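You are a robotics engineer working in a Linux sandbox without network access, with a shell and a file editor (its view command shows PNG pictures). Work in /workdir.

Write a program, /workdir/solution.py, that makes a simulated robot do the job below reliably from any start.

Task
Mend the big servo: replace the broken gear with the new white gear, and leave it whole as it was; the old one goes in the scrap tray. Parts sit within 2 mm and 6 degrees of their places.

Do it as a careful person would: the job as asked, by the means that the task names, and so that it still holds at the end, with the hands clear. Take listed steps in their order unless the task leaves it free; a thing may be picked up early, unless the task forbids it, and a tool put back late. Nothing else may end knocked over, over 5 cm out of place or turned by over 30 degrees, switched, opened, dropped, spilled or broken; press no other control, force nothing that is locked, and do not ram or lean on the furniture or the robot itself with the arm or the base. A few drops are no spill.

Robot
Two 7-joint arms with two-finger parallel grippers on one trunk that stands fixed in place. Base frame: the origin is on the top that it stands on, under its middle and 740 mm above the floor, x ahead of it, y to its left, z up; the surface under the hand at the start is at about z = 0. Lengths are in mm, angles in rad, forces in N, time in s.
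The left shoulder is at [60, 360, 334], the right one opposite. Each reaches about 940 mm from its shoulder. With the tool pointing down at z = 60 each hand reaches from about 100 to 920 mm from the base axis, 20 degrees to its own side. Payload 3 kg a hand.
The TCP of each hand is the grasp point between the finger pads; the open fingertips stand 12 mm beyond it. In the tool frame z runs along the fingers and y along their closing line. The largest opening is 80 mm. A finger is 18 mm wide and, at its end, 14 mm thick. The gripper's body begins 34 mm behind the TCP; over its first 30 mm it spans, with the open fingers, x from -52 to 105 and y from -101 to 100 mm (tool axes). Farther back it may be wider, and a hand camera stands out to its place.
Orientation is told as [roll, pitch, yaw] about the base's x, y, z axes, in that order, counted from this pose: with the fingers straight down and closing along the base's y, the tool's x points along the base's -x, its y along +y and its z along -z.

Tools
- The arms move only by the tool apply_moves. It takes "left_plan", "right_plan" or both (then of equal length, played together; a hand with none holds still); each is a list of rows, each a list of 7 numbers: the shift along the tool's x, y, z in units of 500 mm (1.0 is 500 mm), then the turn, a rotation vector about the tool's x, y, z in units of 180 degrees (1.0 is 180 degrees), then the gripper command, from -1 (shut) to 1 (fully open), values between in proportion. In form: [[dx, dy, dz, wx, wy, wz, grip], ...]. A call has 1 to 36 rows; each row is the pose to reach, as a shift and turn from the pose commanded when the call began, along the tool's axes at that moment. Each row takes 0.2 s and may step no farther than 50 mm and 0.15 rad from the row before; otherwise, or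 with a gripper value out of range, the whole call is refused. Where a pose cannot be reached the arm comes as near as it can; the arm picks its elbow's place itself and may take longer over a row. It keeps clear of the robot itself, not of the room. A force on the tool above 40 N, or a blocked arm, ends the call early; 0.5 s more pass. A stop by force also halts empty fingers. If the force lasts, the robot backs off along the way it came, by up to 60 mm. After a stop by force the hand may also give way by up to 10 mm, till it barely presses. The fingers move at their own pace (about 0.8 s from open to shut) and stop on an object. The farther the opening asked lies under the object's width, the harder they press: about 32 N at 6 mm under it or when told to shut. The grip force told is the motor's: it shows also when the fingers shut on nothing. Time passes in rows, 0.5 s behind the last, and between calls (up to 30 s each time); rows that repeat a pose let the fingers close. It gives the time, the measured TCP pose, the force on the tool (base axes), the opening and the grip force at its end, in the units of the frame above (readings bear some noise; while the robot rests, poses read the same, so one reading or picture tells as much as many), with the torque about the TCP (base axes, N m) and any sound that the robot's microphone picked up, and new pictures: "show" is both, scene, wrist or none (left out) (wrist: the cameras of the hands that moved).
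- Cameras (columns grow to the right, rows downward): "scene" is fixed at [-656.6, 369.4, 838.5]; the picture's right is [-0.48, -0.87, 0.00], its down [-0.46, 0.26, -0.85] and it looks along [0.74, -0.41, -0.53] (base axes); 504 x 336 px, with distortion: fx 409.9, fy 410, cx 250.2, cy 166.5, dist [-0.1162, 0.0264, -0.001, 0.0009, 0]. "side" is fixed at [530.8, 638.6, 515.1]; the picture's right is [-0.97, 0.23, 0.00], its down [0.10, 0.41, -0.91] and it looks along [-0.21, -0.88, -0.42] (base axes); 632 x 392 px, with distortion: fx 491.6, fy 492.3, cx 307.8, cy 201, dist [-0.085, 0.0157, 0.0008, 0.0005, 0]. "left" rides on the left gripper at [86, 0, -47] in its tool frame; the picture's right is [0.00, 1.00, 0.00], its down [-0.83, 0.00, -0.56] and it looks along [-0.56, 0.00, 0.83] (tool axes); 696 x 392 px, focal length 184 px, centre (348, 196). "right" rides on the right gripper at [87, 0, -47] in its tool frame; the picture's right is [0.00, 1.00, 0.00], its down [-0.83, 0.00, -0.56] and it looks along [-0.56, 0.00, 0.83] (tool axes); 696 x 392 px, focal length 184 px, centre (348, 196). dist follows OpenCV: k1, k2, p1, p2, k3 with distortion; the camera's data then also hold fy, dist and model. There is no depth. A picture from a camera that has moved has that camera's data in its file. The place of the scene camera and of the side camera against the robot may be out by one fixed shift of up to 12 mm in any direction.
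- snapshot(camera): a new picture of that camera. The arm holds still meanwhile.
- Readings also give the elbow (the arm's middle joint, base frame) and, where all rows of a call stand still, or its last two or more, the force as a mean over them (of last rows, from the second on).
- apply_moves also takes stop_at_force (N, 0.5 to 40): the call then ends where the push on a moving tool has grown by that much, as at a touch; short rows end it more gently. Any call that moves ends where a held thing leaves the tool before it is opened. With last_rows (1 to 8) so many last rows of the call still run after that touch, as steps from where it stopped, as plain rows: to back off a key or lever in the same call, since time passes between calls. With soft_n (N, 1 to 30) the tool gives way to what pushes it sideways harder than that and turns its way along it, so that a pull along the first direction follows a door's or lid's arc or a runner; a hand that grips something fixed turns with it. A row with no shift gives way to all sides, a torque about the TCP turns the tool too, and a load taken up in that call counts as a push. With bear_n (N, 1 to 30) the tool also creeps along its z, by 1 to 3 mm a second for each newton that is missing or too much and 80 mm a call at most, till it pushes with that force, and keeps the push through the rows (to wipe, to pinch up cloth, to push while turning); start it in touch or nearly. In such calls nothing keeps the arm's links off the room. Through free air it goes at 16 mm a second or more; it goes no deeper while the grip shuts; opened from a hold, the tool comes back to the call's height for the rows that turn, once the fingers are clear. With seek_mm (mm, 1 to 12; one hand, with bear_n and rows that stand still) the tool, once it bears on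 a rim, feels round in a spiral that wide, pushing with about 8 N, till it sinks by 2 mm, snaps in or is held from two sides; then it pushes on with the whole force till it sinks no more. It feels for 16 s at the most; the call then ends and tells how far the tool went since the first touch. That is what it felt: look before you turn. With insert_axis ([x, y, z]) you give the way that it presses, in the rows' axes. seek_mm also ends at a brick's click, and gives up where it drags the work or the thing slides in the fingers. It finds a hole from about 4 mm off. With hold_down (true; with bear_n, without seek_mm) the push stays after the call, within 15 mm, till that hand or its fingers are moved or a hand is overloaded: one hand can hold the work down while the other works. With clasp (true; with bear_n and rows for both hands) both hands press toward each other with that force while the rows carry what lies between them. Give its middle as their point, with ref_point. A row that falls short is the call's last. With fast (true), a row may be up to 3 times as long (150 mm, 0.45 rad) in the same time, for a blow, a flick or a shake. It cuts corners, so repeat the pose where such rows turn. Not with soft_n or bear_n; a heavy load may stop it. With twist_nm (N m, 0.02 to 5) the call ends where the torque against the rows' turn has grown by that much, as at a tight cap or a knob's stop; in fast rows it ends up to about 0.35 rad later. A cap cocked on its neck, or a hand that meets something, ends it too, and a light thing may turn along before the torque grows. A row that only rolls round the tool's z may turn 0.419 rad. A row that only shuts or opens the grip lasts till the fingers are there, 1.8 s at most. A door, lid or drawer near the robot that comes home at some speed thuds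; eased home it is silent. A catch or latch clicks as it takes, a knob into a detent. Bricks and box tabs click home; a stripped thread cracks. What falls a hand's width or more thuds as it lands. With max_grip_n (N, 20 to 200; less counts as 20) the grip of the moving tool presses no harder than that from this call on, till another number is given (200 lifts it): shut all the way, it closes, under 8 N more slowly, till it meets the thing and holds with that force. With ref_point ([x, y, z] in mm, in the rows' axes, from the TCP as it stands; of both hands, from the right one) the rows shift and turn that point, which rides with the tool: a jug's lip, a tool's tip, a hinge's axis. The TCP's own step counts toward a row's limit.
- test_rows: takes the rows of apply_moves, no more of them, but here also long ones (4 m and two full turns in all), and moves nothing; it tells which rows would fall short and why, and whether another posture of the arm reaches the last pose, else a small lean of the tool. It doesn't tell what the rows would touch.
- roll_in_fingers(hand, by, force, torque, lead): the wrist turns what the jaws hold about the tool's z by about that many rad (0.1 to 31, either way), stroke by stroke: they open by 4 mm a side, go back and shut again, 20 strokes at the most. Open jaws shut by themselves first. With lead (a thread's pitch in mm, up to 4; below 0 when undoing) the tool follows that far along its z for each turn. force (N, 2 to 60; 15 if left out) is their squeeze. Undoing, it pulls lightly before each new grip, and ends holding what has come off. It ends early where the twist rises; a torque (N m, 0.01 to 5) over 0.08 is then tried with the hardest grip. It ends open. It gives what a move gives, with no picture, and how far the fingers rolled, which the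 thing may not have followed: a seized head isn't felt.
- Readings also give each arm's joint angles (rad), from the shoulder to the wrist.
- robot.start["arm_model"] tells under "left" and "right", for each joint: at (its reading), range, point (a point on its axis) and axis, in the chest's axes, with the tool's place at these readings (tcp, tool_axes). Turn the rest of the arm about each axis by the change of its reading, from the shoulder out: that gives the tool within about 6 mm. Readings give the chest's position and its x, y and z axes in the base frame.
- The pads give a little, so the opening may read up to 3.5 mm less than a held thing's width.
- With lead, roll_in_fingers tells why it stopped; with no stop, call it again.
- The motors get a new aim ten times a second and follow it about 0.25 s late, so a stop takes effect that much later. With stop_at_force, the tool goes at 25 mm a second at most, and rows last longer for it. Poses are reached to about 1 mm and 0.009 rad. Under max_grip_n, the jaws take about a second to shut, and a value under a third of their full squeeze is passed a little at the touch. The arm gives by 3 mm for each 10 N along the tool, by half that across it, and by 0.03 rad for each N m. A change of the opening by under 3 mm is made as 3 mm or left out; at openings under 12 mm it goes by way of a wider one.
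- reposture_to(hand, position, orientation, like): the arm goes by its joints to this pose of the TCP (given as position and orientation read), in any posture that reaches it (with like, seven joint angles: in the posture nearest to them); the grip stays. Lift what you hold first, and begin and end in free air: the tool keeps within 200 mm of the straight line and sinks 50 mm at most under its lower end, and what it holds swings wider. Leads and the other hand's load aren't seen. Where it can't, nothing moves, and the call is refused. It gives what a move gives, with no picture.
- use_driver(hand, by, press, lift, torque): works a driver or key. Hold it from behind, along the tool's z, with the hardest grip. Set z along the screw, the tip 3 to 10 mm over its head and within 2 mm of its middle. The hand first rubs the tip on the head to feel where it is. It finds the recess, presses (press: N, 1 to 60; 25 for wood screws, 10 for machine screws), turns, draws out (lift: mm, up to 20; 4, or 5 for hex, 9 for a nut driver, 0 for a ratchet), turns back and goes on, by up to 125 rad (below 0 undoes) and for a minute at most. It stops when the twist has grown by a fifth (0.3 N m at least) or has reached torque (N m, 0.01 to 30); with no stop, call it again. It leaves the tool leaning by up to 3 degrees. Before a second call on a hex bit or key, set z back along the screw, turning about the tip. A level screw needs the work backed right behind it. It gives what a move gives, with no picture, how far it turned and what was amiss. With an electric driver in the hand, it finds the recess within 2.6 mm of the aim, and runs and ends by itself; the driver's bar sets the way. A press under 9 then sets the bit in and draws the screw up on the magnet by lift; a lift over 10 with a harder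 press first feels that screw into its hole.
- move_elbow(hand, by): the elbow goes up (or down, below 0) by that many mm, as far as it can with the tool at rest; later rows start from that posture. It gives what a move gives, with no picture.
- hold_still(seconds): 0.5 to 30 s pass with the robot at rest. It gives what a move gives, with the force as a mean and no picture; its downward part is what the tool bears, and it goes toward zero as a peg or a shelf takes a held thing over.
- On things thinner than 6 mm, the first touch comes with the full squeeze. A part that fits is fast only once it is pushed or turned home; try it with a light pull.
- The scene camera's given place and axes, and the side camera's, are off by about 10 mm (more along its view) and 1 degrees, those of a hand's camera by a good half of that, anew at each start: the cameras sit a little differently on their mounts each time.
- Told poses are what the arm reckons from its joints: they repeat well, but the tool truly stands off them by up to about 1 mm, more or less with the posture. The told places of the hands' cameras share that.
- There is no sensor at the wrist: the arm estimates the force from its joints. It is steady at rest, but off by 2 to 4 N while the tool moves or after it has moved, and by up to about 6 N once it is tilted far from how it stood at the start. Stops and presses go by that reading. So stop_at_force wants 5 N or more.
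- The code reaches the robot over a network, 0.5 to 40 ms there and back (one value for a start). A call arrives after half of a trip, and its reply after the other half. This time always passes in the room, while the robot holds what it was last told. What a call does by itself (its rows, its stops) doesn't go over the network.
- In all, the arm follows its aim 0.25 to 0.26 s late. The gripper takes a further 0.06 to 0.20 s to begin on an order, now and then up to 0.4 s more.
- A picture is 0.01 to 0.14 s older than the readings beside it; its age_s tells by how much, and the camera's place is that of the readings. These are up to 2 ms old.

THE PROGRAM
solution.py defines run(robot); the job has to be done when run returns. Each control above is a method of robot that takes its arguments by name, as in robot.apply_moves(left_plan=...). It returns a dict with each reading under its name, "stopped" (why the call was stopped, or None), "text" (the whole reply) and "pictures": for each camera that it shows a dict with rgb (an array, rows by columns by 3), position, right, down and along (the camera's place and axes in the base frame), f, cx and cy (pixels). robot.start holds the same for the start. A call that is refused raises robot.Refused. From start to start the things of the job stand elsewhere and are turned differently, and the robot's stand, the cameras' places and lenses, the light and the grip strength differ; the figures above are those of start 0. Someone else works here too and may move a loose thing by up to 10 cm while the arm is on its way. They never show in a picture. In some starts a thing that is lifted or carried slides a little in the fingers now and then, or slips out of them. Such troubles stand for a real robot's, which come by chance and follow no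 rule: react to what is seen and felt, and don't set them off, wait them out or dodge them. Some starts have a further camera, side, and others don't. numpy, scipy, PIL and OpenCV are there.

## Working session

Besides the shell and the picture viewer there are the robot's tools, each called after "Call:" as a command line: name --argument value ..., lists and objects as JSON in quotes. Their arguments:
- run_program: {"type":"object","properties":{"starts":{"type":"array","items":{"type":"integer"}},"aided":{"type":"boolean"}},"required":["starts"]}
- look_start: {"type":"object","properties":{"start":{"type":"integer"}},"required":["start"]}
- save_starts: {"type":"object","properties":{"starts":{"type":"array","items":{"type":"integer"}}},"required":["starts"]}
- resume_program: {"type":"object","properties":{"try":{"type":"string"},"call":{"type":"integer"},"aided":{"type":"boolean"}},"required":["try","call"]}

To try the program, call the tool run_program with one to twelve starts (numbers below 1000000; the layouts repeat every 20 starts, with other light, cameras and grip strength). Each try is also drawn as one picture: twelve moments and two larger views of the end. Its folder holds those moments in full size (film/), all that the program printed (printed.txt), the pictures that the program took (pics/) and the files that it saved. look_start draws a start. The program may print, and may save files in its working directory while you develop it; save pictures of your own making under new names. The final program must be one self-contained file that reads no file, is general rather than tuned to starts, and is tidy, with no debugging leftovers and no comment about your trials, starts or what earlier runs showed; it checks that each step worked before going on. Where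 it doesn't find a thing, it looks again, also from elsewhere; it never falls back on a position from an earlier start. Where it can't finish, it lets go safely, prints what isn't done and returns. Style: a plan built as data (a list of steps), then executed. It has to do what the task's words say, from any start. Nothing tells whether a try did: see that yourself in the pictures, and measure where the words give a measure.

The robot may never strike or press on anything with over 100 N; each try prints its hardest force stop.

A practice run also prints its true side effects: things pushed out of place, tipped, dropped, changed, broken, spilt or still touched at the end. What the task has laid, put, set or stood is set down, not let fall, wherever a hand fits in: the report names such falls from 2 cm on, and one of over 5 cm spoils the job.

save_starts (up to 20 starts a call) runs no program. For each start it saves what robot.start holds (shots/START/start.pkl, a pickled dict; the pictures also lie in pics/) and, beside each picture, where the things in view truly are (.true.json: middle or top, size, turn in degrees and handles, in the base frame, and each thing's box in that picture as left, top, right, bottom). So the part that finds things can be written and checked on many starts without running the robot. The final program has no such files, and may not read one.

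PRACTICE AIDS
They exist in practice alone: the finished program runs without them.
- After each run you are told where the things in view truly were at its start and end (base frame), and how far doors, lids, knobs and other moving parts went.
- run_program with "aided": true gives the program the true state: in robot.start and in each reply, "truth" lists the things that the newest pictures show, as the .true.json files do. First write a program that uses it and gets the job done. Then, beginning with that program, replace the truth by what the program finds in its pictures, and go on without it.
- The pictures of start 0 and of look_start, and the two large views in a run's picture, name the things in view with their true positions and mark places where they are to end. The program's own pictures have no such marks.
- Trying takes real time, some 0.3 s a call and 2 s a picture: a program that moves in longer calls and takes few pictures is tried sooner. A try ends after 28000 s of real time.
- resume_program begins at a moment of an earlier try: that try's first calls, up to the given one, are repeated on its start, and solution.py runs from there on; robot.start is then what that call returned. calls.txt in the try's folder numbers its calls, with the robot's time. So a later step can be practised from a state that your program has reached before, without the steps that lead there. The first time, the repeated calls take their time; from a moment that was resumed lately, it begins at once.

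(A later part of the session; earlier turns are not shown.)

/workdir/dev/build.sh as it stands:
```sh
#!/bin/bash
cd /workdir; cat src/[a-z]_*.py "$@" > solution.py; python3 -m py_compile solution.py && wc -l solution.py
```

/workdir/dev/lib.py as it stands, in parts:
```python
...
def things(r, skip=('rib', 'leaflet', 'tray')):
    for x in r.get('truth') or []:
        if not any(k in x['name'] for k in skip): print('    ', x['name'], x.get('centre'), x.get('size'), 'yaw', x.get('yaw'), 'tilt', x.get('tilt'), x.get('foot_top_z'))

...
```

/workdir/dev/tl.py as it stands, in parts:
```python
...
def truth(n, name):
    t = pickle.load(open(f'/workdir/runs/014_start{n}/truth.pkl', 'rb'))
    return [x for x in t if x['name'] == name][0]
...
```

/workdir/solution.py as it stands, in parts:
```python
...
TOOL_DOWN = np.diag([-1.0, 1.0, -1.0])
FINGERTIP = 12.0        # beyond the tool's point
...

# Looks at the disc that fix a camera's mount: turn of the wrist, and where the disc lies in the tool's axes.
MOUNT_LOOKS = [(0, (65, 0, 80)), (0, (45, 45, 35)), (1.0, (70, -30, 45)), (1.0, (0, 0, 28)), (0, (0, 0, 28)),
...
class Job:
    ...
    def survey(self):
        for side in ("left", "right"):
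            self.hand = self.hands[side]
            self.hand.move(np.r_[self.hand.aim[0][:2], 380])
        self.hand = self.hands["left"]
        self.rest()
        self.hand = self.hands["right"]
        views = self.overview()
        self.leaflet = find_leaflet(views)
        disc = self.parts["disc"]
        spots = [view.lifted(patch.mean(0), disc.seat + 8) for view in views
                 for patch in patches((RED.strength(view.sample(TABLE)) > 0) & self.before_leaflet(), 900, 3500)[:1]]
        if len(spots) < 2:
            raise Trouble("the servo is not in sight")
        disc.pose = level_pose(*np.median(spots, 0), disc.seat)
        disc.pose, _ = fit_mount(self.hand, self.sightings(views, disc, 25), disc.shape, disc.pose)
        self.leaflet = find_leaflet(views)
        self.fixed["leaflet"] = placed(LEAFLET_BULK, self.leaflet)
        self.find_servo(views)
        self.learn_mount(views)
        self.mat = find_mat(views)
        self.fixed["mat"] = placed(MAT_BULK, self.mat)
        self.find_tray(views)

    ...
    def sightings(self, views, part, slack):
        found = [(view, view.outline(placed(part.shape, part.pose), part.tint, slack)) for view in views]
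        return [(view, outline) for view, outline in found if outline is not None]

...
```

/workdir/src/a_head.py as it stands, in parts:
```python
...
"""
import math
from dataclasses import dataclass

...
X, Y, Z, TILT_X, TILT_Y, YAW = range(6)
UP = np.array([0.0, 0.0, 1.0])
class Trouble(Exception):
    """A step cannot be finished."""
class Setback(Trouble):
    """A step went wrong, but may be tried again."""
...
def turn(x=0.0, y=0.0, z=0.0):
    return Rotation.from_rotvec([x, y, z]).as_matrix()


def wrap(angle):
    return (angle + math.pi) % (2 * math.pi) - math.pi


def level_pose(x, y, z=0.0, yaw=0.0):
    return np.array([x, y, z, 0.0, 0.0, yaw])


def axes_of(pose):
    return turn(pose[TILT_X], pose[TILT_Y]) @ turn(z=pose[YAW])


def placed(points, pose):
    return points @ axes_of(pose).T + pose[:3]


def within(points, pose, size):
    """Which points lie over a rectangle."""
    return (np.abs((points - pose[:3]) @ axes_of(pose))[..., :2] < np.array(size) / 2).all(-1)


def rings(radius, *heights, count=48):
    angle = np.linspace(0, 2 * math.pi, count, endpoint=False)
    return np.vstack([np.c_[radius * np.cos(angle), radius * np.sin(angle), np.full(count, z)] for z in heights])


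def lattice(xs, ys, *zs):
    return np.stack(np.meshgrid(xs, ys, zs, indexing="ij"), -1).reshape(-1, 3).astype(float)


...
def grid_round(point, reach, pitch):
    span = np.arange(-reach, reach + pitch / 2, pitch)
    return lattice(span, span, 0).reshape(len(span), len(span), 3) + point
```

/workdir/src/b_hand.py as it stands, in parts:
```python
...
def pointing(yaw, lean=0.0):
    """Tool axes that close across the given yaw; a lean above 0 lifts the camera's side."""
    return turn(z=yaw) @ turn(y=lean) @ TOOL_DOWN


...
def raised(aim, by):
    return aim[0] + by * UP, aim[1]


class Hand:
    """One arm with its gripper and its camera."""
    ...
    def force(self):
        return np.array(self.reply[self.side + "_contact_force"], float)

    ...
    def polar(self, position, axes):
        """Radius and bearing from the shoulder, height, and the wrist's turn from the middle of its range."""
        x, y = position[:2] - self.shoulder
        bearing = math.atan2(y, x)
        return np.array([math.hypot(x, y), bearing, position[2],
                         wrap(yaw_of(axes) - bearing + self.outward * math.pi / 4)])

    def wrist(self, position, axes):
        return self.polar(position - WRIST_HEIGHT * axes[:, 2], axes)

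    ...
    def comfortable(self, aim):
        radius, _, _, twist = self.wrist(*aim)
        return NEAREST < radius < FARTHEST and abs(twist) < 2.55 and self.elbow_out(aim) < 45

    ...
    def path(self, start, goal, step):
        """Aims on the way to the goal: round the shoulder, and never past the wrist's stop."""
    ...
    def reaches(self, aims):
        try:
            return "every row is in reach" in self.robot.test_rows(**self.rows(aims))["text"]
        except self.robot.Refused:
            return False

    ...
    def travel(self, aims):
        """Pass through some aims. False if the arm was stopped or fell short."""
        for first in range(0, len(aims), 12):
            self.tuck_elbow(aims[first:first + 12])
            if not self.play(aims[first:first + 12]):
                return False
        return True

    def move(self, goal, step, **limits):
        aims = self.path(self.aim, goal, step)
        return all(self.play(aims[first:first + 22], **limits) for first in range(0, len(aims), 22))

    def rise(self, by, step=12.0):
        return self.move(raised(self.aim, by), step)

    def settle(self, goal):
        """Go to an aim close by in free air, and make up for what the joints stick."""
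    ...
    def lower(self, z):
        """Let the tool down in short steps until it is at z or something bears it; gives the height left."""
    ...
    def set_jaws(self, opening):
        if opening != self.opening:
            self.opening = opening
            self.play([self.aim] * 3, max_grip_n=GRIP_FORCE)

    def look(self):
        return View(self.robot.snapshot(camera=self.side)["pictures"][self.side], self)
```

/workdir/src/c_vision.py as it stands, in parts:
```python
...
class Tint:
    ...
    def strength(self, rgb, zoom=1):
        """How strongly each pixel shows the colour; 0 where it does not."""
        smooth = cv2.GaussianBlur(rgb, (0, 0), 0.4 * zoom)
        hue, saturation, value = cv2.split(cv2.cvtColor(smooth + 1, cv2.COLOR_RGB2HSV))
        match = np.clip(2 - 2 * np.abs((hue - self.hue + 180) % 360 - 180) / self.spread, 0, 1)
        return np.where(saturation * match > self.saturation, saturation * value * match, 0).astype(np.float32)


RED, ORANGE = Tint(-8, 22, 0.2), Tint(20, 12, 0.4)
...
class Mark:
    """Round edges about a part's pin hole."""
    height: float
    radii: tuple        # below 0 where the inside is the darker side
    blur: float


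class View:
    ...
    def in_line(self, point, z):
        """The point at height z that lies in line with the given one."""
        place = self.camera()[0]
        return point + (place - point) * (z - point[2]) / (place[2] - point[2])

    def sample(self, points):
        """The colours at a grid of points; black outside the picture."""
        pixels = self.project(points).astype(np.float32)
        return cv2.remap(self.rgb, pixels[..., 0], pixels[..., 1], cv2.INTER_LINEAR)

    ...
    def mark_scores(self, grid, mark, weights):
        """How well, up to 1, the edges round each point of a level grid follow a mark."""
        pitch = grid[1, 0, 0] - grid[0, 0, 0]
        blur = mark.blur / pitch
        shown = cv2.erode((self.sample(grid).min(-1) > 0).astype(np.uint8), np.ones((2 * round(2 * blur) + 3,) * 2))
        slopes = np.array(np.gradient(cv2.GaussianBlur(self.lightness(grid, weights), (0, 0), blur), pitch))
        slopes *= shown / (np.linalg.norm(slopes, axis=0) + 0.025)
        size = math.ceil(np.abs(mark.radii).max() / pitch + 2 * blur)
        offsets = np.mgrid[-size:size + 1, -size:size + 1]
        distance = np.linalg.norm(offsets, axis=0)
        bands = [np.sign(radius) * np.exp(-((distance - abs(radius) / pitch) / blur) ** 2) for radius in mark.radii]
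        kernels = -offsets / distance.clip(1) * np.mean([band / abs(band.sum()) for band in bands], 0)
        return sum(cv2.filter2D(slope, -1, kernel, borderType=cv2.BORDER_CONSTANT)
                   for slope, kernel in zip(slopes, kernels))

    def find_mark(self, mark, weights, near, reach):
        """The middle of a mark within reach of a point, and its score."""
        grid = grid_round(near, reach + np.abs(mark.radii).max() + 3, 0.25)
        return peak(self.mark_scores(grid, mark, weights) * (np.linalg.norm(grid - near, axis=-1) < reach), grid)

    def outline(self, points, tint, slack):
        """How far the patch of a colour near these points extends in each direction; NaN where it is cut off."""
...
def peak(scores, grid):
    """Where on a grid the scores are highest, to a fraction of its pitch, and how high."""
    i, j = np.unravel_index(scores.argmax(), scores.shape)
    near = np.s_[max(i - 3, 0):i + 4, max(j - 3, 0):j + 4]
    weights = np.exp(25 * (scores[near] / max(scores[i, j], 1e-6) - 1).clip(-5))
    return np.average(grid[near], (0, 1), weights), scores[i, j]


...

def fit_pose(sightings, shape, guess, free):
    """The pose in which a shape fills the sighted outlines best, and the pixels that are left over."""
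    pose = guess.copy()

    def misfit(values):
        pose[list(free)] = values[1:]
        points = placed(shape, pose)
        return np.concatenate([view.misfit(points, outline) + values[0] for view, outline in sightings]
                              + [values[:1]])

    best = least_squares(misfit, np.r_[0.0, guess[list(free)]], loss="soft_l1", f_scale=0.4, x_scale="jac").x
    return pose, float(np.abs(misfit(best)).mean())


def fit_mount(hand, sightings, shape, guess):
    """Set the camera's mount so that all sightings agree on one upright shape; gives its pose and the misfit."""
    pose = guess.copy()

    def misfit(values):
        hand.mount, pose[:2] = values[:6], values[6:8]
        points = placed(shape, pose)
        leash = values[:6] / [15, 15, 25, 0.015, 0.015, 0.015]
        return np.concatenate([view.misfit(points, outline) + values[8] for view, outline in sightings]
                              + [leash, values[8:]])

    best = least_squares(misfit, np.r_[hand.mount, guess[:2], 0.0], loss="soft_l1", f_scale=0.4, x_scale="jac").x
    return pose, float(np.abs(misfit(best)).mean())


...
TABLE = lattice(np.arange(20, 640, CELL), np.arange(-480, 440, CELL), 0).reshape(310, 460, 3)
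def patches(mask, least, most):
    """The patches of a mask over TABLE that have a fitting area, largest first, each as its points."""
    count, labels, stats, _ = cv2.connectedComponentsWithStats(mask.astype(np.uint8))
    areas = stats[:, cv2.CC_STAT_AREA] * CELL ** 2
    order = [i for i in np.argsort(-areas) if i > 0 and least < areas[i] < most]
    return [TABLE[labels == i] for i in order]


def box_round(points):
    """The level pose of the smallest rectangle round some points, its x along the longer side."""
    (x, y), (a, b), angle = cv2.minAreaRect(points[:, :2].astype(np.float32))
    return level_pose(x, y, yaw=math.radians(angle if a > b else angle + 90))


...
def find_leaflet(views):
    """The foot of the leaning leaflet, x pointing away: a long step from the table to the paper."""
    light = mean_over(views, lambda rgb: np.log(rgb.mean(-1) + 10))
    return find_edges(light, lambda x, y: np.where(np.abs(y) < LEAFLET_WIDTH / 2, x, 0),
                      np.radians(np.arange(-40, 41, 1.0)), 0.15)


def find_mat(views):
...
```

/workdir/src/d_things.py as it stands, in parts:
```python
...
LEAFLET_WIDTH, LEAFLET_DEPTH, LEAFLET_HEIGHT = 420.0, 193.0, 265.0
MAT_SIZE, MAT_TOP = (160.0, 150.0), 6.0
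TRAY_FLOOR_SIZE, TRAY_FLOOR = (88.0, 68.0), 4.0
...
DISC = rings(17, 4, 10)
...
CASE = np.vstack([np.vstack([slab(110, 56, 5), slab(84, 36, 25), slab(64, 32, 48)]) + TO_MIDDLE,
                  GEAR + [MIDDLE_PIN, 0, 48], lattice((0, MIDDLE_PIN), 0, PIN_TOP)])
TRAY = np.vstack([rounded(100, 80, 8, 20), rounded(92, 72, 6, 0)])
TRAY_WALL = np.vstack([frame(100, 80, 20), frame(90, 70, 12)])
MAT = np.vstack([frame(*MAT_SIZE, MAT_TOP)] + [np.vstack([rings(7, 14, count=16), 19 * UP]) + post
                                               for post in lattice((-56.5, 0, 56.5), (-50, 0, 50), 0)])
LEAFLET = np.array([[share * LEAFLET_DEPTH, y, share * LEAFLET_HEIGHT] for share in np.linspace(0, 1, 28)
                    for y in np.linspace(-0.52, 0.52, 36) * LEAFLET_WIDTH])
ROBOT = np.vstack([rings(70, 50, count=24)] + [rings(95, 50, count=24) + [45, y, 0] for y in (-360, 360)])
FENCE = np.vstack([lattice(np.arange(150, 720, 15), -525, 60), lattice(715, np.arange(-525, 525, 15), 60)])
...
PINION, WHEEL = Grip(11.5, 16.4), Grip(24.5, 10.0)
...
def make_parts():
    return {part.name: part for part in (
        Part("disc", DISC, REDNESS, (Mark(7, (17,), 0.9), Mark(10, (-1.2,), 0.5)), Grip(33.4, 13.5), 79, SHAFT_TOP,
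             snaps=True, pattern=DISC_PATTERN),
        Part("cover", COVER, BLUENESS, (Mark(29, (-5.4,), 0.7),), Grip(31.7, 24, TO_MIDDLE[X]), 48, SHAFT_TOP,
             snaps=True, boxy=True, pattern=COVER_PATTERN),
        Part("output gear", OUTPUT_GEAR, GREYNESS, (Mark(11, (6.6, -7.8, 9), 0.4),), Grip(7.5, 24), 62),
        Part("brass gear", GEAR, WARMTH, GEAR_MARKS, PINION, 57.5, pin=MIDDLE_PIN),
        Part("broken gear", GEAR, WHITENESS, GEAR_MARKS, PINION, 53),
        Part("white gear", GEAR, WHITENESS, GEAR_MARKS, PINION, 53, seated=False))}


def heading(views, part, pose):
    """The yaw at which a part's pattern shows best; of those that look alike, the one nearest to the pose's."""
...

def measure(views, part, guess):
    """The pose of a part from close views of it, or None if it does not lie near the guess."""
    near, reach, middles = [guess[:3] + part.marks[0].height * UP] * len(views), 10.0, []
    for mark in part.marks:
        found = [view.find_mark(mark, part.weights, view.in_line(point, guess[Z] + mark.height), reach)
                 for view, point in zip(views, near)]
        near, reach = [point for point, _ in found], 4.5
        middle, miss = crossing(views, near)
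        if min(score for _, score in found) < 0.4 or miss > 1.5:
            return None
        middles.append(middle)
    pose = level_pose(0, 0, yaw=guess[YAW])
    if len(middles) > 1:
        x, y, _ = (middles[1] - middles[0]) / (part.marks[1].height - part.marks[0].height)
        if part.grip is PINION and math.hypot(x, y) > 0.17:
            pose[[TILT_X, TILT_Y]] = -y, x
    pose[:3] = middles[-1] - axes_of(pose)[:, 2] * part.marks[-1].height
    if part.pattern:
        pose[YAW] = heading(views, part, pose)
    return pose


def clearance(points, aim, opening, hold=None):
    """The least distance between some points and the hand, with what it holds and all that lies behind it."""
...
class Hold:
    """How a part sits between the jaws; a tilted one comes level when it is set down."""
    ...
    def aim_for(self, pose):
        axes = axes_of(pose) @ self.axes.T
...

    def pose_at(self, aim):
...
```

View /workdir/v/a.png

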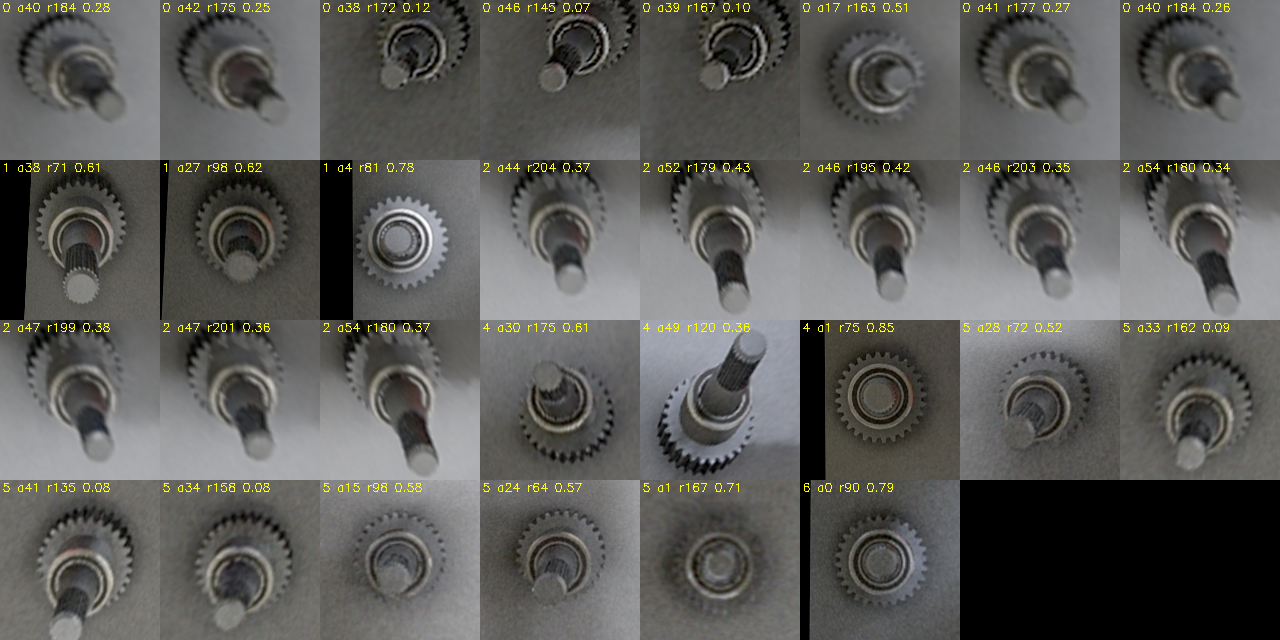

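```bash
cd /workdir; python3 - <<'E'
s=open('src/c_vision.py').read()
s=s.replace('''    blur: float
''','''    blur: float
    clear: float = 0.9  # how much of these edges shows in a good view
''')
s=s.replace('"""How well, up to 1, the edges','"""How well, up to about 1, the edges')
s=s.replace("for band in bands], 0)\n","for band in bands], 0) / mark.clear\n")
open('src/c_vision.py','w').write(s)
s=open('src/d_things.py').read()
s=s.replace("Mark(11, (6.6, -7.8, 9), 0.4)","Mark(11, (6.6, -7.8, 9), 0.4, 0.6)")
s=s.replace("if min(score for _, score in found) < 0.4 or","if min(score for _, score in found) < 0.55 or")
s=s.replace('''def measure(views''','''def likeliest(view, part, middle, reach, ruled_out):
    """The level pose round a point, and at its height, that looks most like a part, and its score."""
    grid = grid_round(middle, reach, 0.6)
    scores = [view.mark_scores(grid + mark.height * UP, mark, part.weights) for mark in part.marks]
    scores = np.mean(scores[:1] + [cv2.dilate(score, np.ones((11, 11))) for score in scores[1:]], 0)
    top = part.marks[-1].height
    for point in ruled_out:
        scores[np.linalg.norm(grid + top * UP - view.in_line(point, middle[Z] + top), axis=-1) < 8] = 0
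    point, score = peak(scores, grid)
    return score, level_pose(*point, yaw=part.pose[YAW])


def measure(views''')
open('src/d_things.py','w').write(s)
E
cat > src/e_job.py <<'E'
# ---------------------------------------------------------------- the job

OVERVIEWS = [((370, -150, 250), math.pi / 2), ((300, -30, 250), 0.0), ((250, 90, 260), 0.0),
             ((290, 200, 230), math.pi / 2)]
REST = {"left": (430, 430, 380), "right": (430, -330, 380)}

# Looks at the disc that fix the camera's mount: turn of the wrist, and where the disc lies in the tool's axes.
MOUNT_LOOKS = [(0, (65, 0, 80)), (0, (45, 45, 35)), (1.0, (70, -30, 45)), (1.0, (0, 0, 28)), (0, (0, 0, 28)),
               (0, (45, -45, 35)), (-1.2, (0, 0, 28)), (-1.2, (70, 30, 45)), (0, (87, 0, 45))]
SWINGS = (0, 0.5, -0.5, 1.0, -1.0, 1.6, -1.6, 2.1, -2.1, 2.6, -2.6, math.pi)
FEELS = ((0, 0), (0.9, 0), (-0.9, 0), (0, 0.9), (0, -0.9), (1.9, 0), (-1.9, 0))    # round a pin, along and across
ROOM = 10.0             # kept round a hand on its way


class Job:
    def __init__(self, robot):
        self.hands = {side: Hand(robot, side) for side in ("right", "left")}
        self.hand = self.hands["right"]
        self.parts = make_parts()
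        self.fixed = {"fence": FENCE}
        self.servo = self.tray = self.mat = self.leaflet = None
        self.hold = None

    # -------- getting about

    def obstacles(self, but=None):
        held = self.hold.part if self.hold else None
        return np.vstack([*self.fixed.values(), *(placed(part.shape, part.pose) for part in self.parts.values()
                                                  if part.pose is not None and part not in (but, held))])

    def room(self, points, aim):
        return clearance(points, aim, self.hand.opening, self.hold)

    def route(self, goal):
        """Aims on the way to a goal, no higher than they have to be to pass over things."""
        hand, points = self.hand, self.obstacles()
        points = points[len(FENCE):]
        lowest = min(hand.aim[0][Z], goal[0][Z])
        aims = [(np.r_[hand.aim[0][:2], lowest], hand.aim[1])]
        aims += hand.path(aims[0], (np.r_[goal[0][:2], lowest], goal[1]), 25.0)
        needs = np.array([next((lift for lift in range(0, 300, 8) if self.room(points, raised(aim, lift)) > ROOM), 300)
                          for aim in aims], float)
        needs = np.maximum(needs, np.maximum(np.r_[needs[1:], 0], np.r_[0, needs[:-1]]))
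        needs[[0, -1]] = np.maximum(needs[[0, -1]], [hand.aim[0][Z] - lowest, goal[0][Z] - lowest])
        index = np.arange(len(aims))
        aims = [raised(aim, (needs - 25 * np.abs(index - i)).max()) for i, aim in enumerate(aims)]
        return hand.path(hand.aim, aims[0], 25.0) + aims[1:] + hand.path(aims[-1], goal, 25.0)

    def can_go(self, *goals):
        return all(self.hand.comfortable(goal) for goal in goals) \
            and self.hand.reaches([*self.route(goals[0])[3::4], *goals])

    def go(self, goal):
        arrived = self.hand.travel(self.route(goal))
        self.check_hold()
        if not arrived:
            raise Setback(f"the {self.hand.side} hand was stopped on its way")

    def use(self, side):
        if self.hand.side != side:
            self.rest()
            self.hand = self.hands[side]

    def rest(self):
        self.go((np.array(REST[self.hand.side], float), pointing(0)))

    def working_yaw(self):
        """The yaw at which the hand closes across the servo with its wrist most at ease."""
        return min(self.servo[YAW] + np.array([0, math.pi]),
                   key=lambda yaw: abs(self.hand.polar(self.servo[:3], pointing(yaw))[3]))

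    def natural_yaw(self, part):
        """The yaw at which to take a part, so that it goes back on turned as it was."""
        return self.working_yaw() + part.pose[YAW] - part.home[YAW]

    # -------- learning the bench

    def survey(self):
        for hand in self.hands.values():
            hand.move(raised(hand.aim, REST[hand.side][Z] - hand.aim[0][Z]), 30.0)
        self.hand = self.hands["left"]
        self.use("right")
        views = []
        for position, yaw in OVERVIEWS:
            self.go((np.array(position, float), pointing(yaw)))
            views.append(self.hand.look())
        self.find_servo(views)
        self.learn_mount(views)
        self.mat = find_mat(views)
        if self.mat is None or not self.find_tray(views):
            raise Setback("the mat or the tray is not in sight")
        self.fixed["mat"] = placed(MAT, self.mat)

    def in_the_open(self, points):
        """Which points of the table are not under or behind the leaflet."""
        x, y, _ = np.moveaxis((points - self.leaflet[:3]) @ axes_of(self.leaflet), -1, 0)
        return (x < -4) | (np.abs(y) > LEAFLET_WIDTH / 2 + 1.2 * x)

    def place_leaflet(self, views):
        self.leaflet = find_leaflet(views)
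        if self.leaflet is None:
            raise Setback("the leaflet is not in sight")
        self.fixed["leaflet"] = placed(LEAFLET, self.leaflet)

    def tinted(self, view, tint, least, most):
        return patches((tint.strength(view.sample(TABLE)) > 0) & self.in_the_open(TABLE), least, most)[:1]

    def find_servo(self, views):
        disc = self.parts["disc"]
        self.place_leaflet(views)
        spots = [view.in_line(patch.mean(0), disc.seat + 8) for view in views
                 for patch in self.tinted(view, RED, 900, 3500)]
        if len(spots) < 2:
            raise Setback("the servo is not in sight")
        guess = level_pose(*np.median(spots, 0)[:2], disc.seat)
        self.place_servo(views, fit_mount(self.hand, sightings(views, DISC, guess, RED, 25), DISC, guess)[0])
        self.place_leaflet(views)

    def place_servo(self, views, disc_pose):
        disc, cover = self.parts["disc"], self.parts["cover"]
        x, y = disc_pose[:2]
        self.servo = level_pose(x, y, yaw=heading(views, cover, level_pose(x, y, cover.seat)))
        self.fixed["servo"] = placed(CASE, self.servo)
        for part in self.parts.values():
            part.home = level_pose(*placed(np.array([part.pin, 0, part.seat]), self.servo), self.servo[YAW])
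            if part is disc:
                part.home[YAW] = heading(views, disc, part.home)
            if part.seated:
                part.pose = part.home

    def learn_mount(self, overviews):
        hand, pose = self.hand, self.parts["disc"].pose
        seen, views, misfit = sightings(overviews, DISC, pose, RED, 25), [], math.inf
        for swing, offset in MOUNT_LOOKS:
            axes = pointing(self.working_yaw() + swing)
            goal = pose[:3] + 10 * UP - axes @ offset, axes
            if self.room(self.obstacles(), goal) > ROOM and self.can_go(goal):
                self.go(goal)
                views.append(hand.look())
                seen += sightings(views[-1:], DISC, pose, RED, 35)
                pose, misfit = fit_mount(hand, seen, DISC, pose)
        if len(views) < 3 or len(seen) < 5 or misfit > 1:
            raise Setback("the camera does not get a clear sight of the disc")
        self.place_servo(views, pose)

    def find_tray(self, views):
        found = [patch for view in views for patch in self.tinted(view, ORANGE, 4000, 16000)]
        guess = box_round(max(found, key=len)) if found else None
        seen = sightings(views, TRAY, guess, ORANGE, 15) if found else []
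        if seen:
            self.tray = min((fit_pose(seen, TRAY, guess + level_pose(0, 0, yaw=yaw), (X, Y, YAW))
                             for yaw in (0, math.pi / 2)), key=lambda fit: fit[1])[0]
            self.fixed["tray"] = placed(TRAY_WALL, self.tray)
        return bool(seen)

    def find_new(self, name):
        part = self.parts[name]
        part.pose = level_pose(*self.mat[:2], MAT_TOP, part.home[YAW])
        self.locate(part, expected=False)

    # -------- finding parts

    def look_down(self, point, yaw, heights, shifts=(0,)):
        """Views from over a point, shifted sideways; none if the hand cannot get there."""
        points = self.obstacles()
        for lean, height, swing in itertools.product((0, 0.45), heights, SWINGS):
            axes = pointing(yaw + swing, lean)
            camera = point + turn(z=yaw + swing) @ [-0.17 * height, 0, height]
            goals = [(camera + axes @ ([0, shift * height, 0] - CAMERA), axes) for shift in shifts]
            if all(self.room(points, goal) > ROOM for goal in goals) and self.can_go(*goals):
                views = []
                for goal in goals:
                    self.go(goal)
                    views.append(self.hand.look())
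                return views
        return []

    def inspect(self, part, guess):
        """Look closely where a part may lie. True if it is there; its pose is then known."""
        for _ in range(2):
            yaw = self.working_yaw() + guess[YAW] - part.home[YAW]
            views = self.look_down(guess[:3] + part.marks[-1].height * UP, yaw, (95, 120, 150), (-0.22, 0.22))
            pose = measure(views, part, guess) if views else None
            if pose is None:
                return False
            part.pose = pose
            if np.linalg.norm(pose[:3] - guess[:3]) < 7:
                break
            guess = pose
        return True

    def sits(self, part):
        """Whether a part shows on its pin."""
        mark = part.marks[0]
        middle = part.home[:3] + mark.height * UP
        for view in self.look_down(middle, self.working_yaw(), (95, 120, 150)):
            point, score = view.find_mark(mark, part.weights, middle, 6)
            return score > 0.4 and np.linalg.norm(point - middle) < 2
        return False

    def locate(self, part, expected=True):
        """Find a loose part: where it was last, then further and further round that place."""
        self.use("right")
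        self.hand.set_jaws(80)
        if expected and self.inspect(part, part.pose):
            return
        last = part.pose[:3] * [1, 1, 0]
        ruled_out = [other.pose[:3] + other.marks[-1].height * UP for other in self.parts.values()
                     if other is not part and other.pose is not None]
        places = grid_round(last, 800, 100).reshape(-1, 3)
        places = places[self.in_the_open(places) & (places > TABLE[0, 0] - 1).all(1) & (places < TABLE[-1, -1] + 1).all(1)]
        for place in sorted(places, key=lambda place: np.linalg.norm(place - last)):
            for view in self.look_down(place, self.working_yaw(), (150, 180, 210)):
                areas = [(place + z * UP, 160) for z in (0, MAT_TOP + 2)]
                if np.linalg.norm(place[:2] - self.servo[:2]) < 130:
                    areas += [(self.servo[:3] + z * UP, 75) for z in range(24, 90, 8)]
                score, guess = max((likeliest(view, part, *area, ruled_out) for area in areas), key=lambda fit: fit[0])
                if score > 0.65 and self.in_the_open(guess[:3]):
                    if self.inspect(part, guess):
                        return
                    ruled_out.append(guess[:3] + part.marks[-1].height * UP)
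        raise Trouble(f"the {part.name} is nowhere to be seen")

    # -------- holding

    def check_hold(self):
        if self.hold and abs(self.hand.width - self.hold.grip.width) > 2.5:
            part, under = self.hold.part, self.hold.pose_at(self.hand.aim)
            part.pose, self.hold = level_pose(*under[:2], yaw=under[YAW]), None
            raise Setback(f"the {part.name} slipped from the fingers")

    def choose_grip(self, part):
        """The grip, aim and opening that leave the hand most room round a part; None if it cannot get at it."""
        grip = WHEEL if part.tilted else part.grip
        point = placed(np.array([grip.along, 0, 0]), part.pose) + grip.height * UP
        if part.seated:
            return grip, (point, pointing(self.working_yaw())), grip.width + 12
        if part.tilted:
            point += 2 * axes_of(part.pose)[:, 2] * [1, 1, 0]
            yaws = math.atan2(part.pose[TILT_Y], part.pose[TILT_X]) + np.radians([75, 90, 105, 255, 270, 285])
        else:
            yaws = self.natural_yaw(part) + np.radians(np.arange(0, 360, 180 if part.boxy else 7.5))
        points = self.obstacles(but=part)
        points = points[(np.linalg.norm(points[:, :2] - point[:2], axis=1) < 190) & (points[:, 2] > point[2] - 12.5)]
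        options = []
        for yaw, gap in itertools.product(yaws, (6, 4)):
            aim, opening = (point, pointing(yaw)), grip.width + 2 * gap
            room = min(clearance(points, aim, opening), gap)
            options.append((0.5 * abs(wrap(yaw - self.natural_yaw(part))) - room, room, aim, opening))
        for _, room, aim, opening in sorted(options, key=lambda option: option[0]):
            if room > 0 and self.can_go(raised(aim, 35), aim):
                return grip, aim, opening
        return None

    def take(self, part, grip, aim, opening):
        """Close on a part and lift it clear."""
        hand = self.hand
        self.go(raised(aim, 35))
        hand.set_jaws(opening)
        if not (hand.move(raised(aim, 14), 5.0, stop_at_force=10) and hand.settle(raised(aim, 12))
                and hand.lower(aim[0][Z]) < 2):
            raise Setback(f"the fingers do not get round the {part.name}")
        hand.set_jaws(0)
        if abs(hand.width - grip.width) > 2.5:
            raise Setback(f"the fingers missed the {part.name}")
        self.hold = Hold(part, grip, hand)
        lift, part.seated = part.entry + 10 - part.seat if part.seated else 25, False
        hand.rise(4, step=1.5) and hand.rise(lift - 4, step=6)
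        self.check_hold()

    def fetch(self, part, side="right"):
        """End with a part level in the given hand; the other hand brings it within reach if need be."""
        other = "left" if side == "right" else "right"
        for _ in range(3):
            if not part.seated:
                self.locate(part)
            for helper in (side, other):
                self.use(helper)
                choice = self.choose_grip(part)
                if choice:
                    break
            else:
                raise Trouble(f"no hand gets at the {part.name}")
            self.take(part, *choice)
            if helper == side and not part.tilted:
                return
            self.set_down(self.free_spot({self.hand, self.hands[side], self.hands["right"]}))
        raise Setback(f"the {part.name} does not come to lie level within reach")

    def let_go(self, pose):
        part, width = self.hold.part, self.hold.grip.width
        part.pose, self.hold = pose, None
        self.hand.set_jaws(width + 9)
        self.hand.rise(35)

    def free_spot(self, hands=()):
        """An aim that puts the held part on the bare table, with as much room round it as can be had."""
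        hand, hold = self.hand, self.hold
        points = np.vstack([self.obstacles(), ROBOT, *(placed(part.shape, part.home) for part in self.parts.values())])
        tall = points[points[:, 2] > 40]
        size = max(hold.block[:4])
        spots = TABLE[::10, ::10].reshape(-1, 3)
        options = []
        for spot in spots[self.in_the_open(spots) & ~within(spots, self.mat, MAT_SIZE)]:
            apart = np.linalg.norm(points[:, :2] - spot[:2], axis=1).min() - size
            for swing in SWINGS[:7] if apart > 25 else ():
                aim = spot + max(hold.offset[Z], FINGERTIP + 0.7) * UP, pointing(self.working_yaw() + swing)
                if all(h.comfortable(aim) for h in {hand, *hands}):
                    room = min(clearance(tall, aim, 80), 90, *(h.wrist(*aim)[0] - NEAREST + 15 for h in {hand, *hands}))
                    way = np.linalg.norm(spot[:2] - hand.position[:2])
                    options.append((0.15 * way + 8 * abs(swing) - room - min(apart, 45), room, aim))
        for _, room, aim in sorted(options, key=lambda option: option[0])[:40]:
            if room > ROOM and self.can_go(raised(aim, 25), aim):
                return aim
        raise Trouble(f"there is no free spot for the {hold.part.name}")

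    def set_down(self, aim):
        hand = self.hand
        self.go(raised(aim, 25))
        hand.move(raised(aim, 9), 5.0, stop_at_force=10)
        self.check_hold()
        left = hand.position[Z] - aim[0][Z]
        if left < 12:
            left = hand.lower(aim[0][Z])
        self.check_hold()
        pose = self.hold.pose_at((hand.position, hand.axes))
        if left > 6:
            self.fixed[f"something at {pose[:2]}"] = placed(rings(15, 0), pose)
            raise Setback(f"something is in the way of the {self.hold.part.name}")
        self.let_go(pose)

    def recover(self):
        """After a setback: get the fingers clear, and empty."""
        hand = self.hand
        if self.hold is None:
            hand.set_jaws(max(hand.opening, min(hand.width + 14, 80)))
        hand.rise(40, step=8)
        self.check_hold()
        if self.hold:
            self.set_down(self.free_spot({self.hands["right"]}))

    # -------- the steps

    def take_off(self, name):
        self.fetch(self.parts[name])
        self.set_down(self.free_spot())

    def tray_aim(self, part, hand):
        """The aims that put a part in the tray, those with most room first."""
        points = self.obstacles(but=part)
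        aims = [(point, pointing(self.tray[YAW] + yaw)) for yaw in np.radians(np.arange(0, 360, 15))
                for point in placed(lattice((0, -12, 12), (0, -8, 8), TRAY_FLOOR + part.grip.height), self.tray)]
        rooms = [(clearance(points, aim, part.grip.width + 9), aim) for aim in aims
                 if hand.comfortable(aim) and hand.comfortable(raised(aim, 60))]
        return [aim for room, aim in sorted(rooms, key=lambda option: -option[0]) if room > 5]

    def scrap(self, name):
        part = self.parts[name]
        side = "right" if self.tray_aim(part, self.hands["right"]) else "left"
        self.fetch(part, side)
        aim = next((aim for aim in self.tray_aim(part, self.hand) if self.can_go(raised(aim, 25), aim)), None)
        if aim is None:
            raise Trouble("no hand reaches into the tray")
        self.set_down(aim)
        self.locate(part)
        self.find_tray(self.look_down(self.tray[:3], self.working_yaw(), (170, 200), (-0.15, 0.15)))
        if not within(part.pose[:3], self.tray, TRAY_FLOOR_SIZE):
            raise Setback(f"the {name} is not in the tray")

    def put_on(self, name):
        part, hand = self.parts[name], self.hands["right"]
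        self.fetch(part)
        aim = self.hold.aim_for(part.home)
        if part.pattern is None or not self.can_go(raised(aim, 30), aim):
            yaw = self.working_yaw()
            if part.boxy:
                raise Trouble(f"the hand cannot turn the {name} the right way round")
            aim = part.home[:3] - pointing(yaw) @ self.hold.offset, pointing(yaw)
        over = raised(aim, part.entry - part.seat + 5)
        self.go(raised(over, 10))
        hand.heard = ""
        for along, across in FEELS:
            hand.settle((over[0] + axes_of(self.servo) @ [along, across, 0], over[1]))
            self.check_hold()
            if hand.lower(aim[0][Z] + (1.5 if part.snaps else 0.3)) < (1.8 if part.snaps else 3.5):
                break
            hand.rise(over[0][Z] - hand.position[Z], step=5)
            self.check_hold()
        else:
            raise Setback(f"the {name} does not go on its pin")
        if part.snaps:
            self.press_home(part)
        self.check_hold()
        self.let_go(part.home)
        hand.set_jaws(80)
        part.seated = self.sits(part)
        if not part.seated:
            raise Setback(f"the {name} does not sit in its place")

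    def press_home(self, part):
        hand = self.hand
        for _ in range(12):
            if "snap" in hand.heard or hand.force[Z] > 32 or not hand.rise(-1.2, step=0.6):
                break
        hand.rise(hand.position[Z] - hand.aim[0][Z] - 0.5)
        if "snap" not in hand.heard:
            raise Setback(f"the {part.name} does not snap home")


PLAN = [
    ("survey the bench", Job.survey),
    ("find the white gear", Job.find_new, "white gear"),
    ("take the disc off", Job.take_off, "disc"),
    ("take the cover off", Job.take_off, "cover"),
    ("take the output gear off", Job.take_off, "output gear"),
    ("take the brass gear off", Job.take_off, "brass gear"),
    ("put the broken gear in the tray", Job.scrap, "broken gear"),
    ("put the white gear on", Job.put_on, "white gear"),
    ("put the brass gear back", Job.put_on, "brass gear"),
    ("put the output gear back", Job.put_on, "output gear"),
    ("put the cover back", Job.put_on, "cover"),
    ("put the disc back", Job.put_on, "disc"),
    ("clear the hands", Job.rest),
]
TRIES = 6


def insist(job, step, arguments):
    """Do a step, and again after each setback."""
    for attempt in range(TRIES):
        try:
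            if attempt:
                job.recover()
            return step(job, *arguments)
        except Setback as setback:
            print("setback:", setback)
    raise Trouble("too many setbacks")


def run(robot):
    job = Job(robot)
    for index, (title, step, *arguments) in enumerate(PLAN):
        try:
            insist(job, step, arguments)
        except (Trouble, robot.Refused) as trouble:
            print(f"Stopped: {trouble}. Not done:", "; ".join(title for title, *_ in PLAN[index:]))
            for last_step in (job.recover, job.rest):
                with contextlib.suppress(Trouble, robot.Refused):
                    last_step()
            return
    print("The servo is mended.")
E
python3 - <<'E'
s=open('/workdir/src/a_head.py').read()
s=s.replace("import math\n","import contextlib\nimport itertools\nimport math\n"); open('/workdir/src/a_head.py','w').write(s)
s=open('/workdir/src/c_vision.py').read()
s=s.replace('''def fit_pose(sightings, shape''','''def sightings(views, shape, pose, tint, slack):
    """The views that show a patch of this colour near a shape, each with its outline."""
    found = [(view, view.outline(placed(shape, pose), tint, slack)) for view in views]
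    return [(view, outline) for view, outline in found if outline is not None]


def fit_pose(seen, shape''').replace("def fit_mount(hand, sightings,","def fit_mount(hand, seen,").replace("for view, outline in sightings]","for view, outline in seen]")
open('/workdir/src/c_vision.py','w').write(s)
E
cat > dev/hooks.py <<'E'


# ======== practice hooks ========
import pickle, sys, time, traceback, builtins
NAMES = {'disc': 'servo disc', 'cover': 'gear cover'}
LOG = []
STD = ('time:', 'left_', 'right_', 'chest', 'head pan', 'left joints allow', 'right joints allow', 'stops so far', 'hardest press')
OUT = []; KEY = []
def print(*a):
    OUT.append(f'[{len(LOG)}] ' + ' '.join(str(x) for x in a))
def key(*a):
    print(*a); KEY.append(OUT[-1])
class Rec:
    def __init__(s, robot):
        s._r = robot; s.start = robot.start; s.Refused = robot.Refused; s.truth = {}; s.job = None; s.note(robot.start); s.rel = None
    def note(s, r):
        for t in r.get('truth') or []:
            if 'centre' in t: s.truth[t['name']] = t
    def __getattr__(s, name):
        def call(**kw):
            r = getattr(s._r, name)(**kw)
            if name == 'test_rows': return r
            old = dict(s.truth); s.note(r); j = s.job; r0 = r
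            side = kw.get('hand') or kw.get('camera') or ('left' if 'left_plan' in kw else 'right'); hand = j.hands[side]
            if name == 'snapshot': r = {**hand.reply, 'stopped': None, **r}
            e = {k: v for k, v in r.items() if k not in ('pictures', 'text')}
            f = sys._getframe(1); st = []
            while f and f.f_code.co_name != 'insist':
                if f.f_code.co_name[0] != '<': st.append(f.f_code.co_name)
                f = f.f_back
            load = j.hold.part.name if j.hold else None
            e.update(call=name, stack=st[::-1], load=load, side=side, mount=hand.mount.copy(), aim=hand.aim,
                     poses={k: None if p.pose is None else p.pose.copy() for k, p in j.parts.items()},
                     homes={k: p.home for k, p in j.parts.items()}, hold=j.hold and (j.hold.offset, j.hold.axes))
            e['pictures'] = {k: {**p, 'rgb': cv2.imencode('.png', p['rgb'])[1]} for k, p in (r.get('pictures') or {}).items()}
            LOG.append(e)
            for l in r['text'].split('\n'):
                if l and not l.startswith(STD) and name != 'snapshot' and not l.startswith('stopped in'): print('   >>', l[:150])
            if name == 'move_elbow': print('   elbow', r[side + '_elbow'])
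            if r.get('stopped'): print('   STOP', r['stopped'].split(';')[0][-70:], r[side + '_position'], '/'.join(st[::-1]))
            held = NAMES.get(load, load)
            now = {t['name'] for t in r.get('truth') or []}
            for k, t in s.truth.items():
                if k in old and k != held and not (k == 'ball bearing' and held == 'output gear'):
                    d = np.array(t['centre']) - old[k]['centre']
                    if np.abs(d).max() > 2 or abs(t['tilt'] - old[k]['tilt']) > 3: print('   MOVED', k, old[k]['centre'], '->', t['centre'], 'tilt', t['tilt'], 'tcp', r[side + '_position'], '/'.join(st[::-1]))
            if held in now:
                R = Rotation.from_euler('xyz', r[side + '_orientation']).as_matrix() @ TOOL_DOWN
                rel = np.r_[(np.array(s.truth[held]['centre']) - r[side + '_position']) @ R, s.truth[held]['tilt'] / 3]
                if s.rel is None: s.rel = rel
                if np.abs(rel - s.rel).max() > 1.6:
                    print('   SLID', held, s.rel.round(1), '->', rel.round(1), 'tilt', s.truth[held]['tilt'], 'tcp', r[side + '_position'], 'w', r[side + '_gripper_width'], '/'.join(st[::-1])); s.rel = rel
            elif held is None: s.rel = None
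            return r0
        return call
_run, _init = run, Job.__init__
def init(self, robot):
    robot.job = self; self.rec = robot; _init(self, robot)
Job.__init__ = init
def fmt(p): return None if p is None else '(%.1f %.1f %.1f | %.0f %.0f %.1f)' % (*p[:3], *np.degrees(p[3:]))
def wrapm(owner, name, after):
    f = getattr(owner, name) if owner else globals()[name]
    def g(*a, **k):
        r = f(*a, **k); after(r, *a); return r
    g.__code__ = g.__code__.replace(co_name='<w>')
    if owner: setattr(owner, name, g)
    else: globals()[name] = g
def tr(job, part):
    t = job.rec.truth.get(NAMES.get(part.name, part.name))
    if not t: return ''
    c = np.array(t['centre'][:2]) + (17 * np.array([math.cos(math.radians(t['yaw'])), math.sin(math.radians(t['yaw']))]) if part.boxy else 0)
    return 'true (%.0f %.0f %.0f | %d %.0f)' % (*c, t['foot_top_z'][0], t['tilt'], t['yaw'])
wrapm(Job, 'inspect', lambda r, j, p, g: print('  inspect', p.name, r, fmt(p.pose) if r else 'guess ' + fmt(g), tr(j, p)))
wrapm(Job, 'learn_mount', lambda r, j, v: print('  mount', j.hand.mount.round(3), fmt(j.servo), fmt(j.parts['disc'].home)))
wrapm(Job, 'take', lambda r, j, p, *a: print('  took', p.name, j.hand.side, 'w', j.hand.width, j.hold.offset.round(1)))
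wrapm(Job, 'let_go', lambda r, j, p: print('  let go', fmt(p)))
wrapm(Job, 'find_tray', lambda r, j, v: print('  tray', r, len(v), fmt(j.tray)))
wrapm(Job, 'sits', lambda r, j, p: print('  sits', p.name, r, tr(j, p)))
wrapm(Hand, 'lower', lambda r, h, z: r and print('  lower left %.1f' % r, h.position, h.force))
wrapm(View, 'find_mark', lambda r, v, m, w, n, reach: reach == 6 and print('  mark', (r[0] - n).round(1), round(r[1], 2)))
_insist = insist
def insist(job, step, arguments):
    print(step.__name__, *arguments); return _insist(job, step, arguments)
def run(robot):
    rec = Rec(robot); t0 = time.process_time()
    try: _run(rec)
    except Exception: print(traceback.format_exc()[-900:])
    pickle.dump(LOG, open('log.pkl', 'wb'))
    open('out.txt', 'w').write('\n'.join(OUT) + '\n')
    builtins.print('calls', len(LOG), 'cpu %.0f' % (time.process_time() - t0), 'setbacks', sum('setback:' in l for l in OUT), '|', OUT[-1][-300:])
E
dev/build.sh dev/hooks.py
```

```text
1182 solution.py
```

Call:
run_program --starts '[0,6]' --aided true

```text
start 0: the program ran to its end; ended at 604 s after 637 calls; force stops 1, the hardest at 40 N; side effects: none; picture: runs/018_start0/film.png
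truly, at the start (base frame, mm): white gear middle [265.0, 83.0, 11.0], turned -77.0 degrees; gear cover middle [253.0, -50.0, 63.0], turned -90.0 degrees; servo disc middle [253.0, -67.0, 84.0], turned -90.0 degrees; scrap tray top [108.0, -111.0, 4.0], turned 113.0 degrees; servo leaflet middle [563.0, -43.0, 133.0], turned -73.0 degrees
truly, at the end (base frame, mm): white gear middle [253.0, -67.0, 58.0], turned -24.0 degrees; gear cover middle [253.0, -50.0, 63.0], turned -90.0 degrees; servo disc middle [253.0, -67.0, 84.0], turned -86.0 degrees; broken gear middle [107.0, -112.0, 9.0], turned -179.0 degrees; scrap tray top [108.0, -111.0, 4.0], turned 113.0 degrees; number eight rib middle [421.0, 387.0, 18.0], turned -180.0 degrees; number three rib middle [454.0, 376.0, 18.0], turned 180.0 degrees; number one rib middle [388.0, 371.0, 18.0], turned 180.0 degrees; number six rib middle [487.0, 383.0, 18.0], turned -180.0 degrees; wing tip block middle [458.0, 612.0, 8.0], turned 0.0 degrees; number four rib middle [223.0, 378.0, 18.0], turned -180.0 degrees; wing leaflet middle [612.0, 680.0, 133.0], turned -90.0 degrees; servo leaflet middle [563.0, -43.0, 133.0], turned -73.0 degrees
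calls 493 cpu 15 setbacks 2 | [493] The servo is mended.

start 6: the program ran to its end; ended at 721 s after 661 calls; force stops 1, the hardest at 40 N; side effects: none; picture: runs/018_start6/film.png
truly, at the start (base frame, mm): white gear middle [257.0, 199.0, 11.0], turned -99.0 degrees; gear cover middle [253.0, 50.0, 63.0], turned -90.0 degrees; servo disc middle [253.0, 33.0, 84.0], turned -90.0 degrees; scrap tray top [273.0, -93.0, 4.0], turned -106.0 degrees; servo leaflet middle [518.0, -78.0, 133.0], turned -71.0 degrees; number six rib middle [487.0, 483.0, 18.0], turned -180.0 degrees; number three rib middle [454.0, 476.0, 18.0], turned 180.0 degrees; number eight rib middle [421.0, 487.0, 18.0], turned -180.0 degrees; number one rib middle [388.0, 471.0, 18.0], turned 180.0 degrees
truly, at the end (base frame, mm): white gear middle [253.0, 33.0, 58.0], turned -32.0 degrees; gear cover middle [253.0, 50.0, 63.0], turned -90.0 degrees; servo disc middle [253.0, 33.0, 84.0], turned -90.0 degrees; broken gear middle [273.0, -92.0, 9.0], turned -49.0 degrees; scrap tray top [273.0, -93.0, 4.0], turned -106.0 degrees; number three rib middle [454.0, 476.0, 18.0], turned 180.0 degrees; number eight rib middle [421.0, 487.0, 18.0], turned -180.0 degrees; number one rib middle [388.0, 471.0, 18.0], turned 180.0 degrees; number six rib middle [487.0, 483.0, 18.0], turned -180.0 degrees; number five rib middle [355.0, 480.0, 18.0], turned -180.0 degrees; number nine rib middle [322.0, 489.0, 18.0], turned -180.0 degrees; number two rib middle [289.0, 474.0, 18.0], turned -180.0 degrees; servo leaflet middle [518.0, -78.0, 133.0], turned -71.0 degrees; number seven rib middle [256.0, 485.0, 18.0], turned -180.0 degrees; number four rib middle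 [223.0, 478.0, 18.0], turned -180.0 degrees
calls 615 cpu 10 setbacks 1 | [615] The servo is mended.
```

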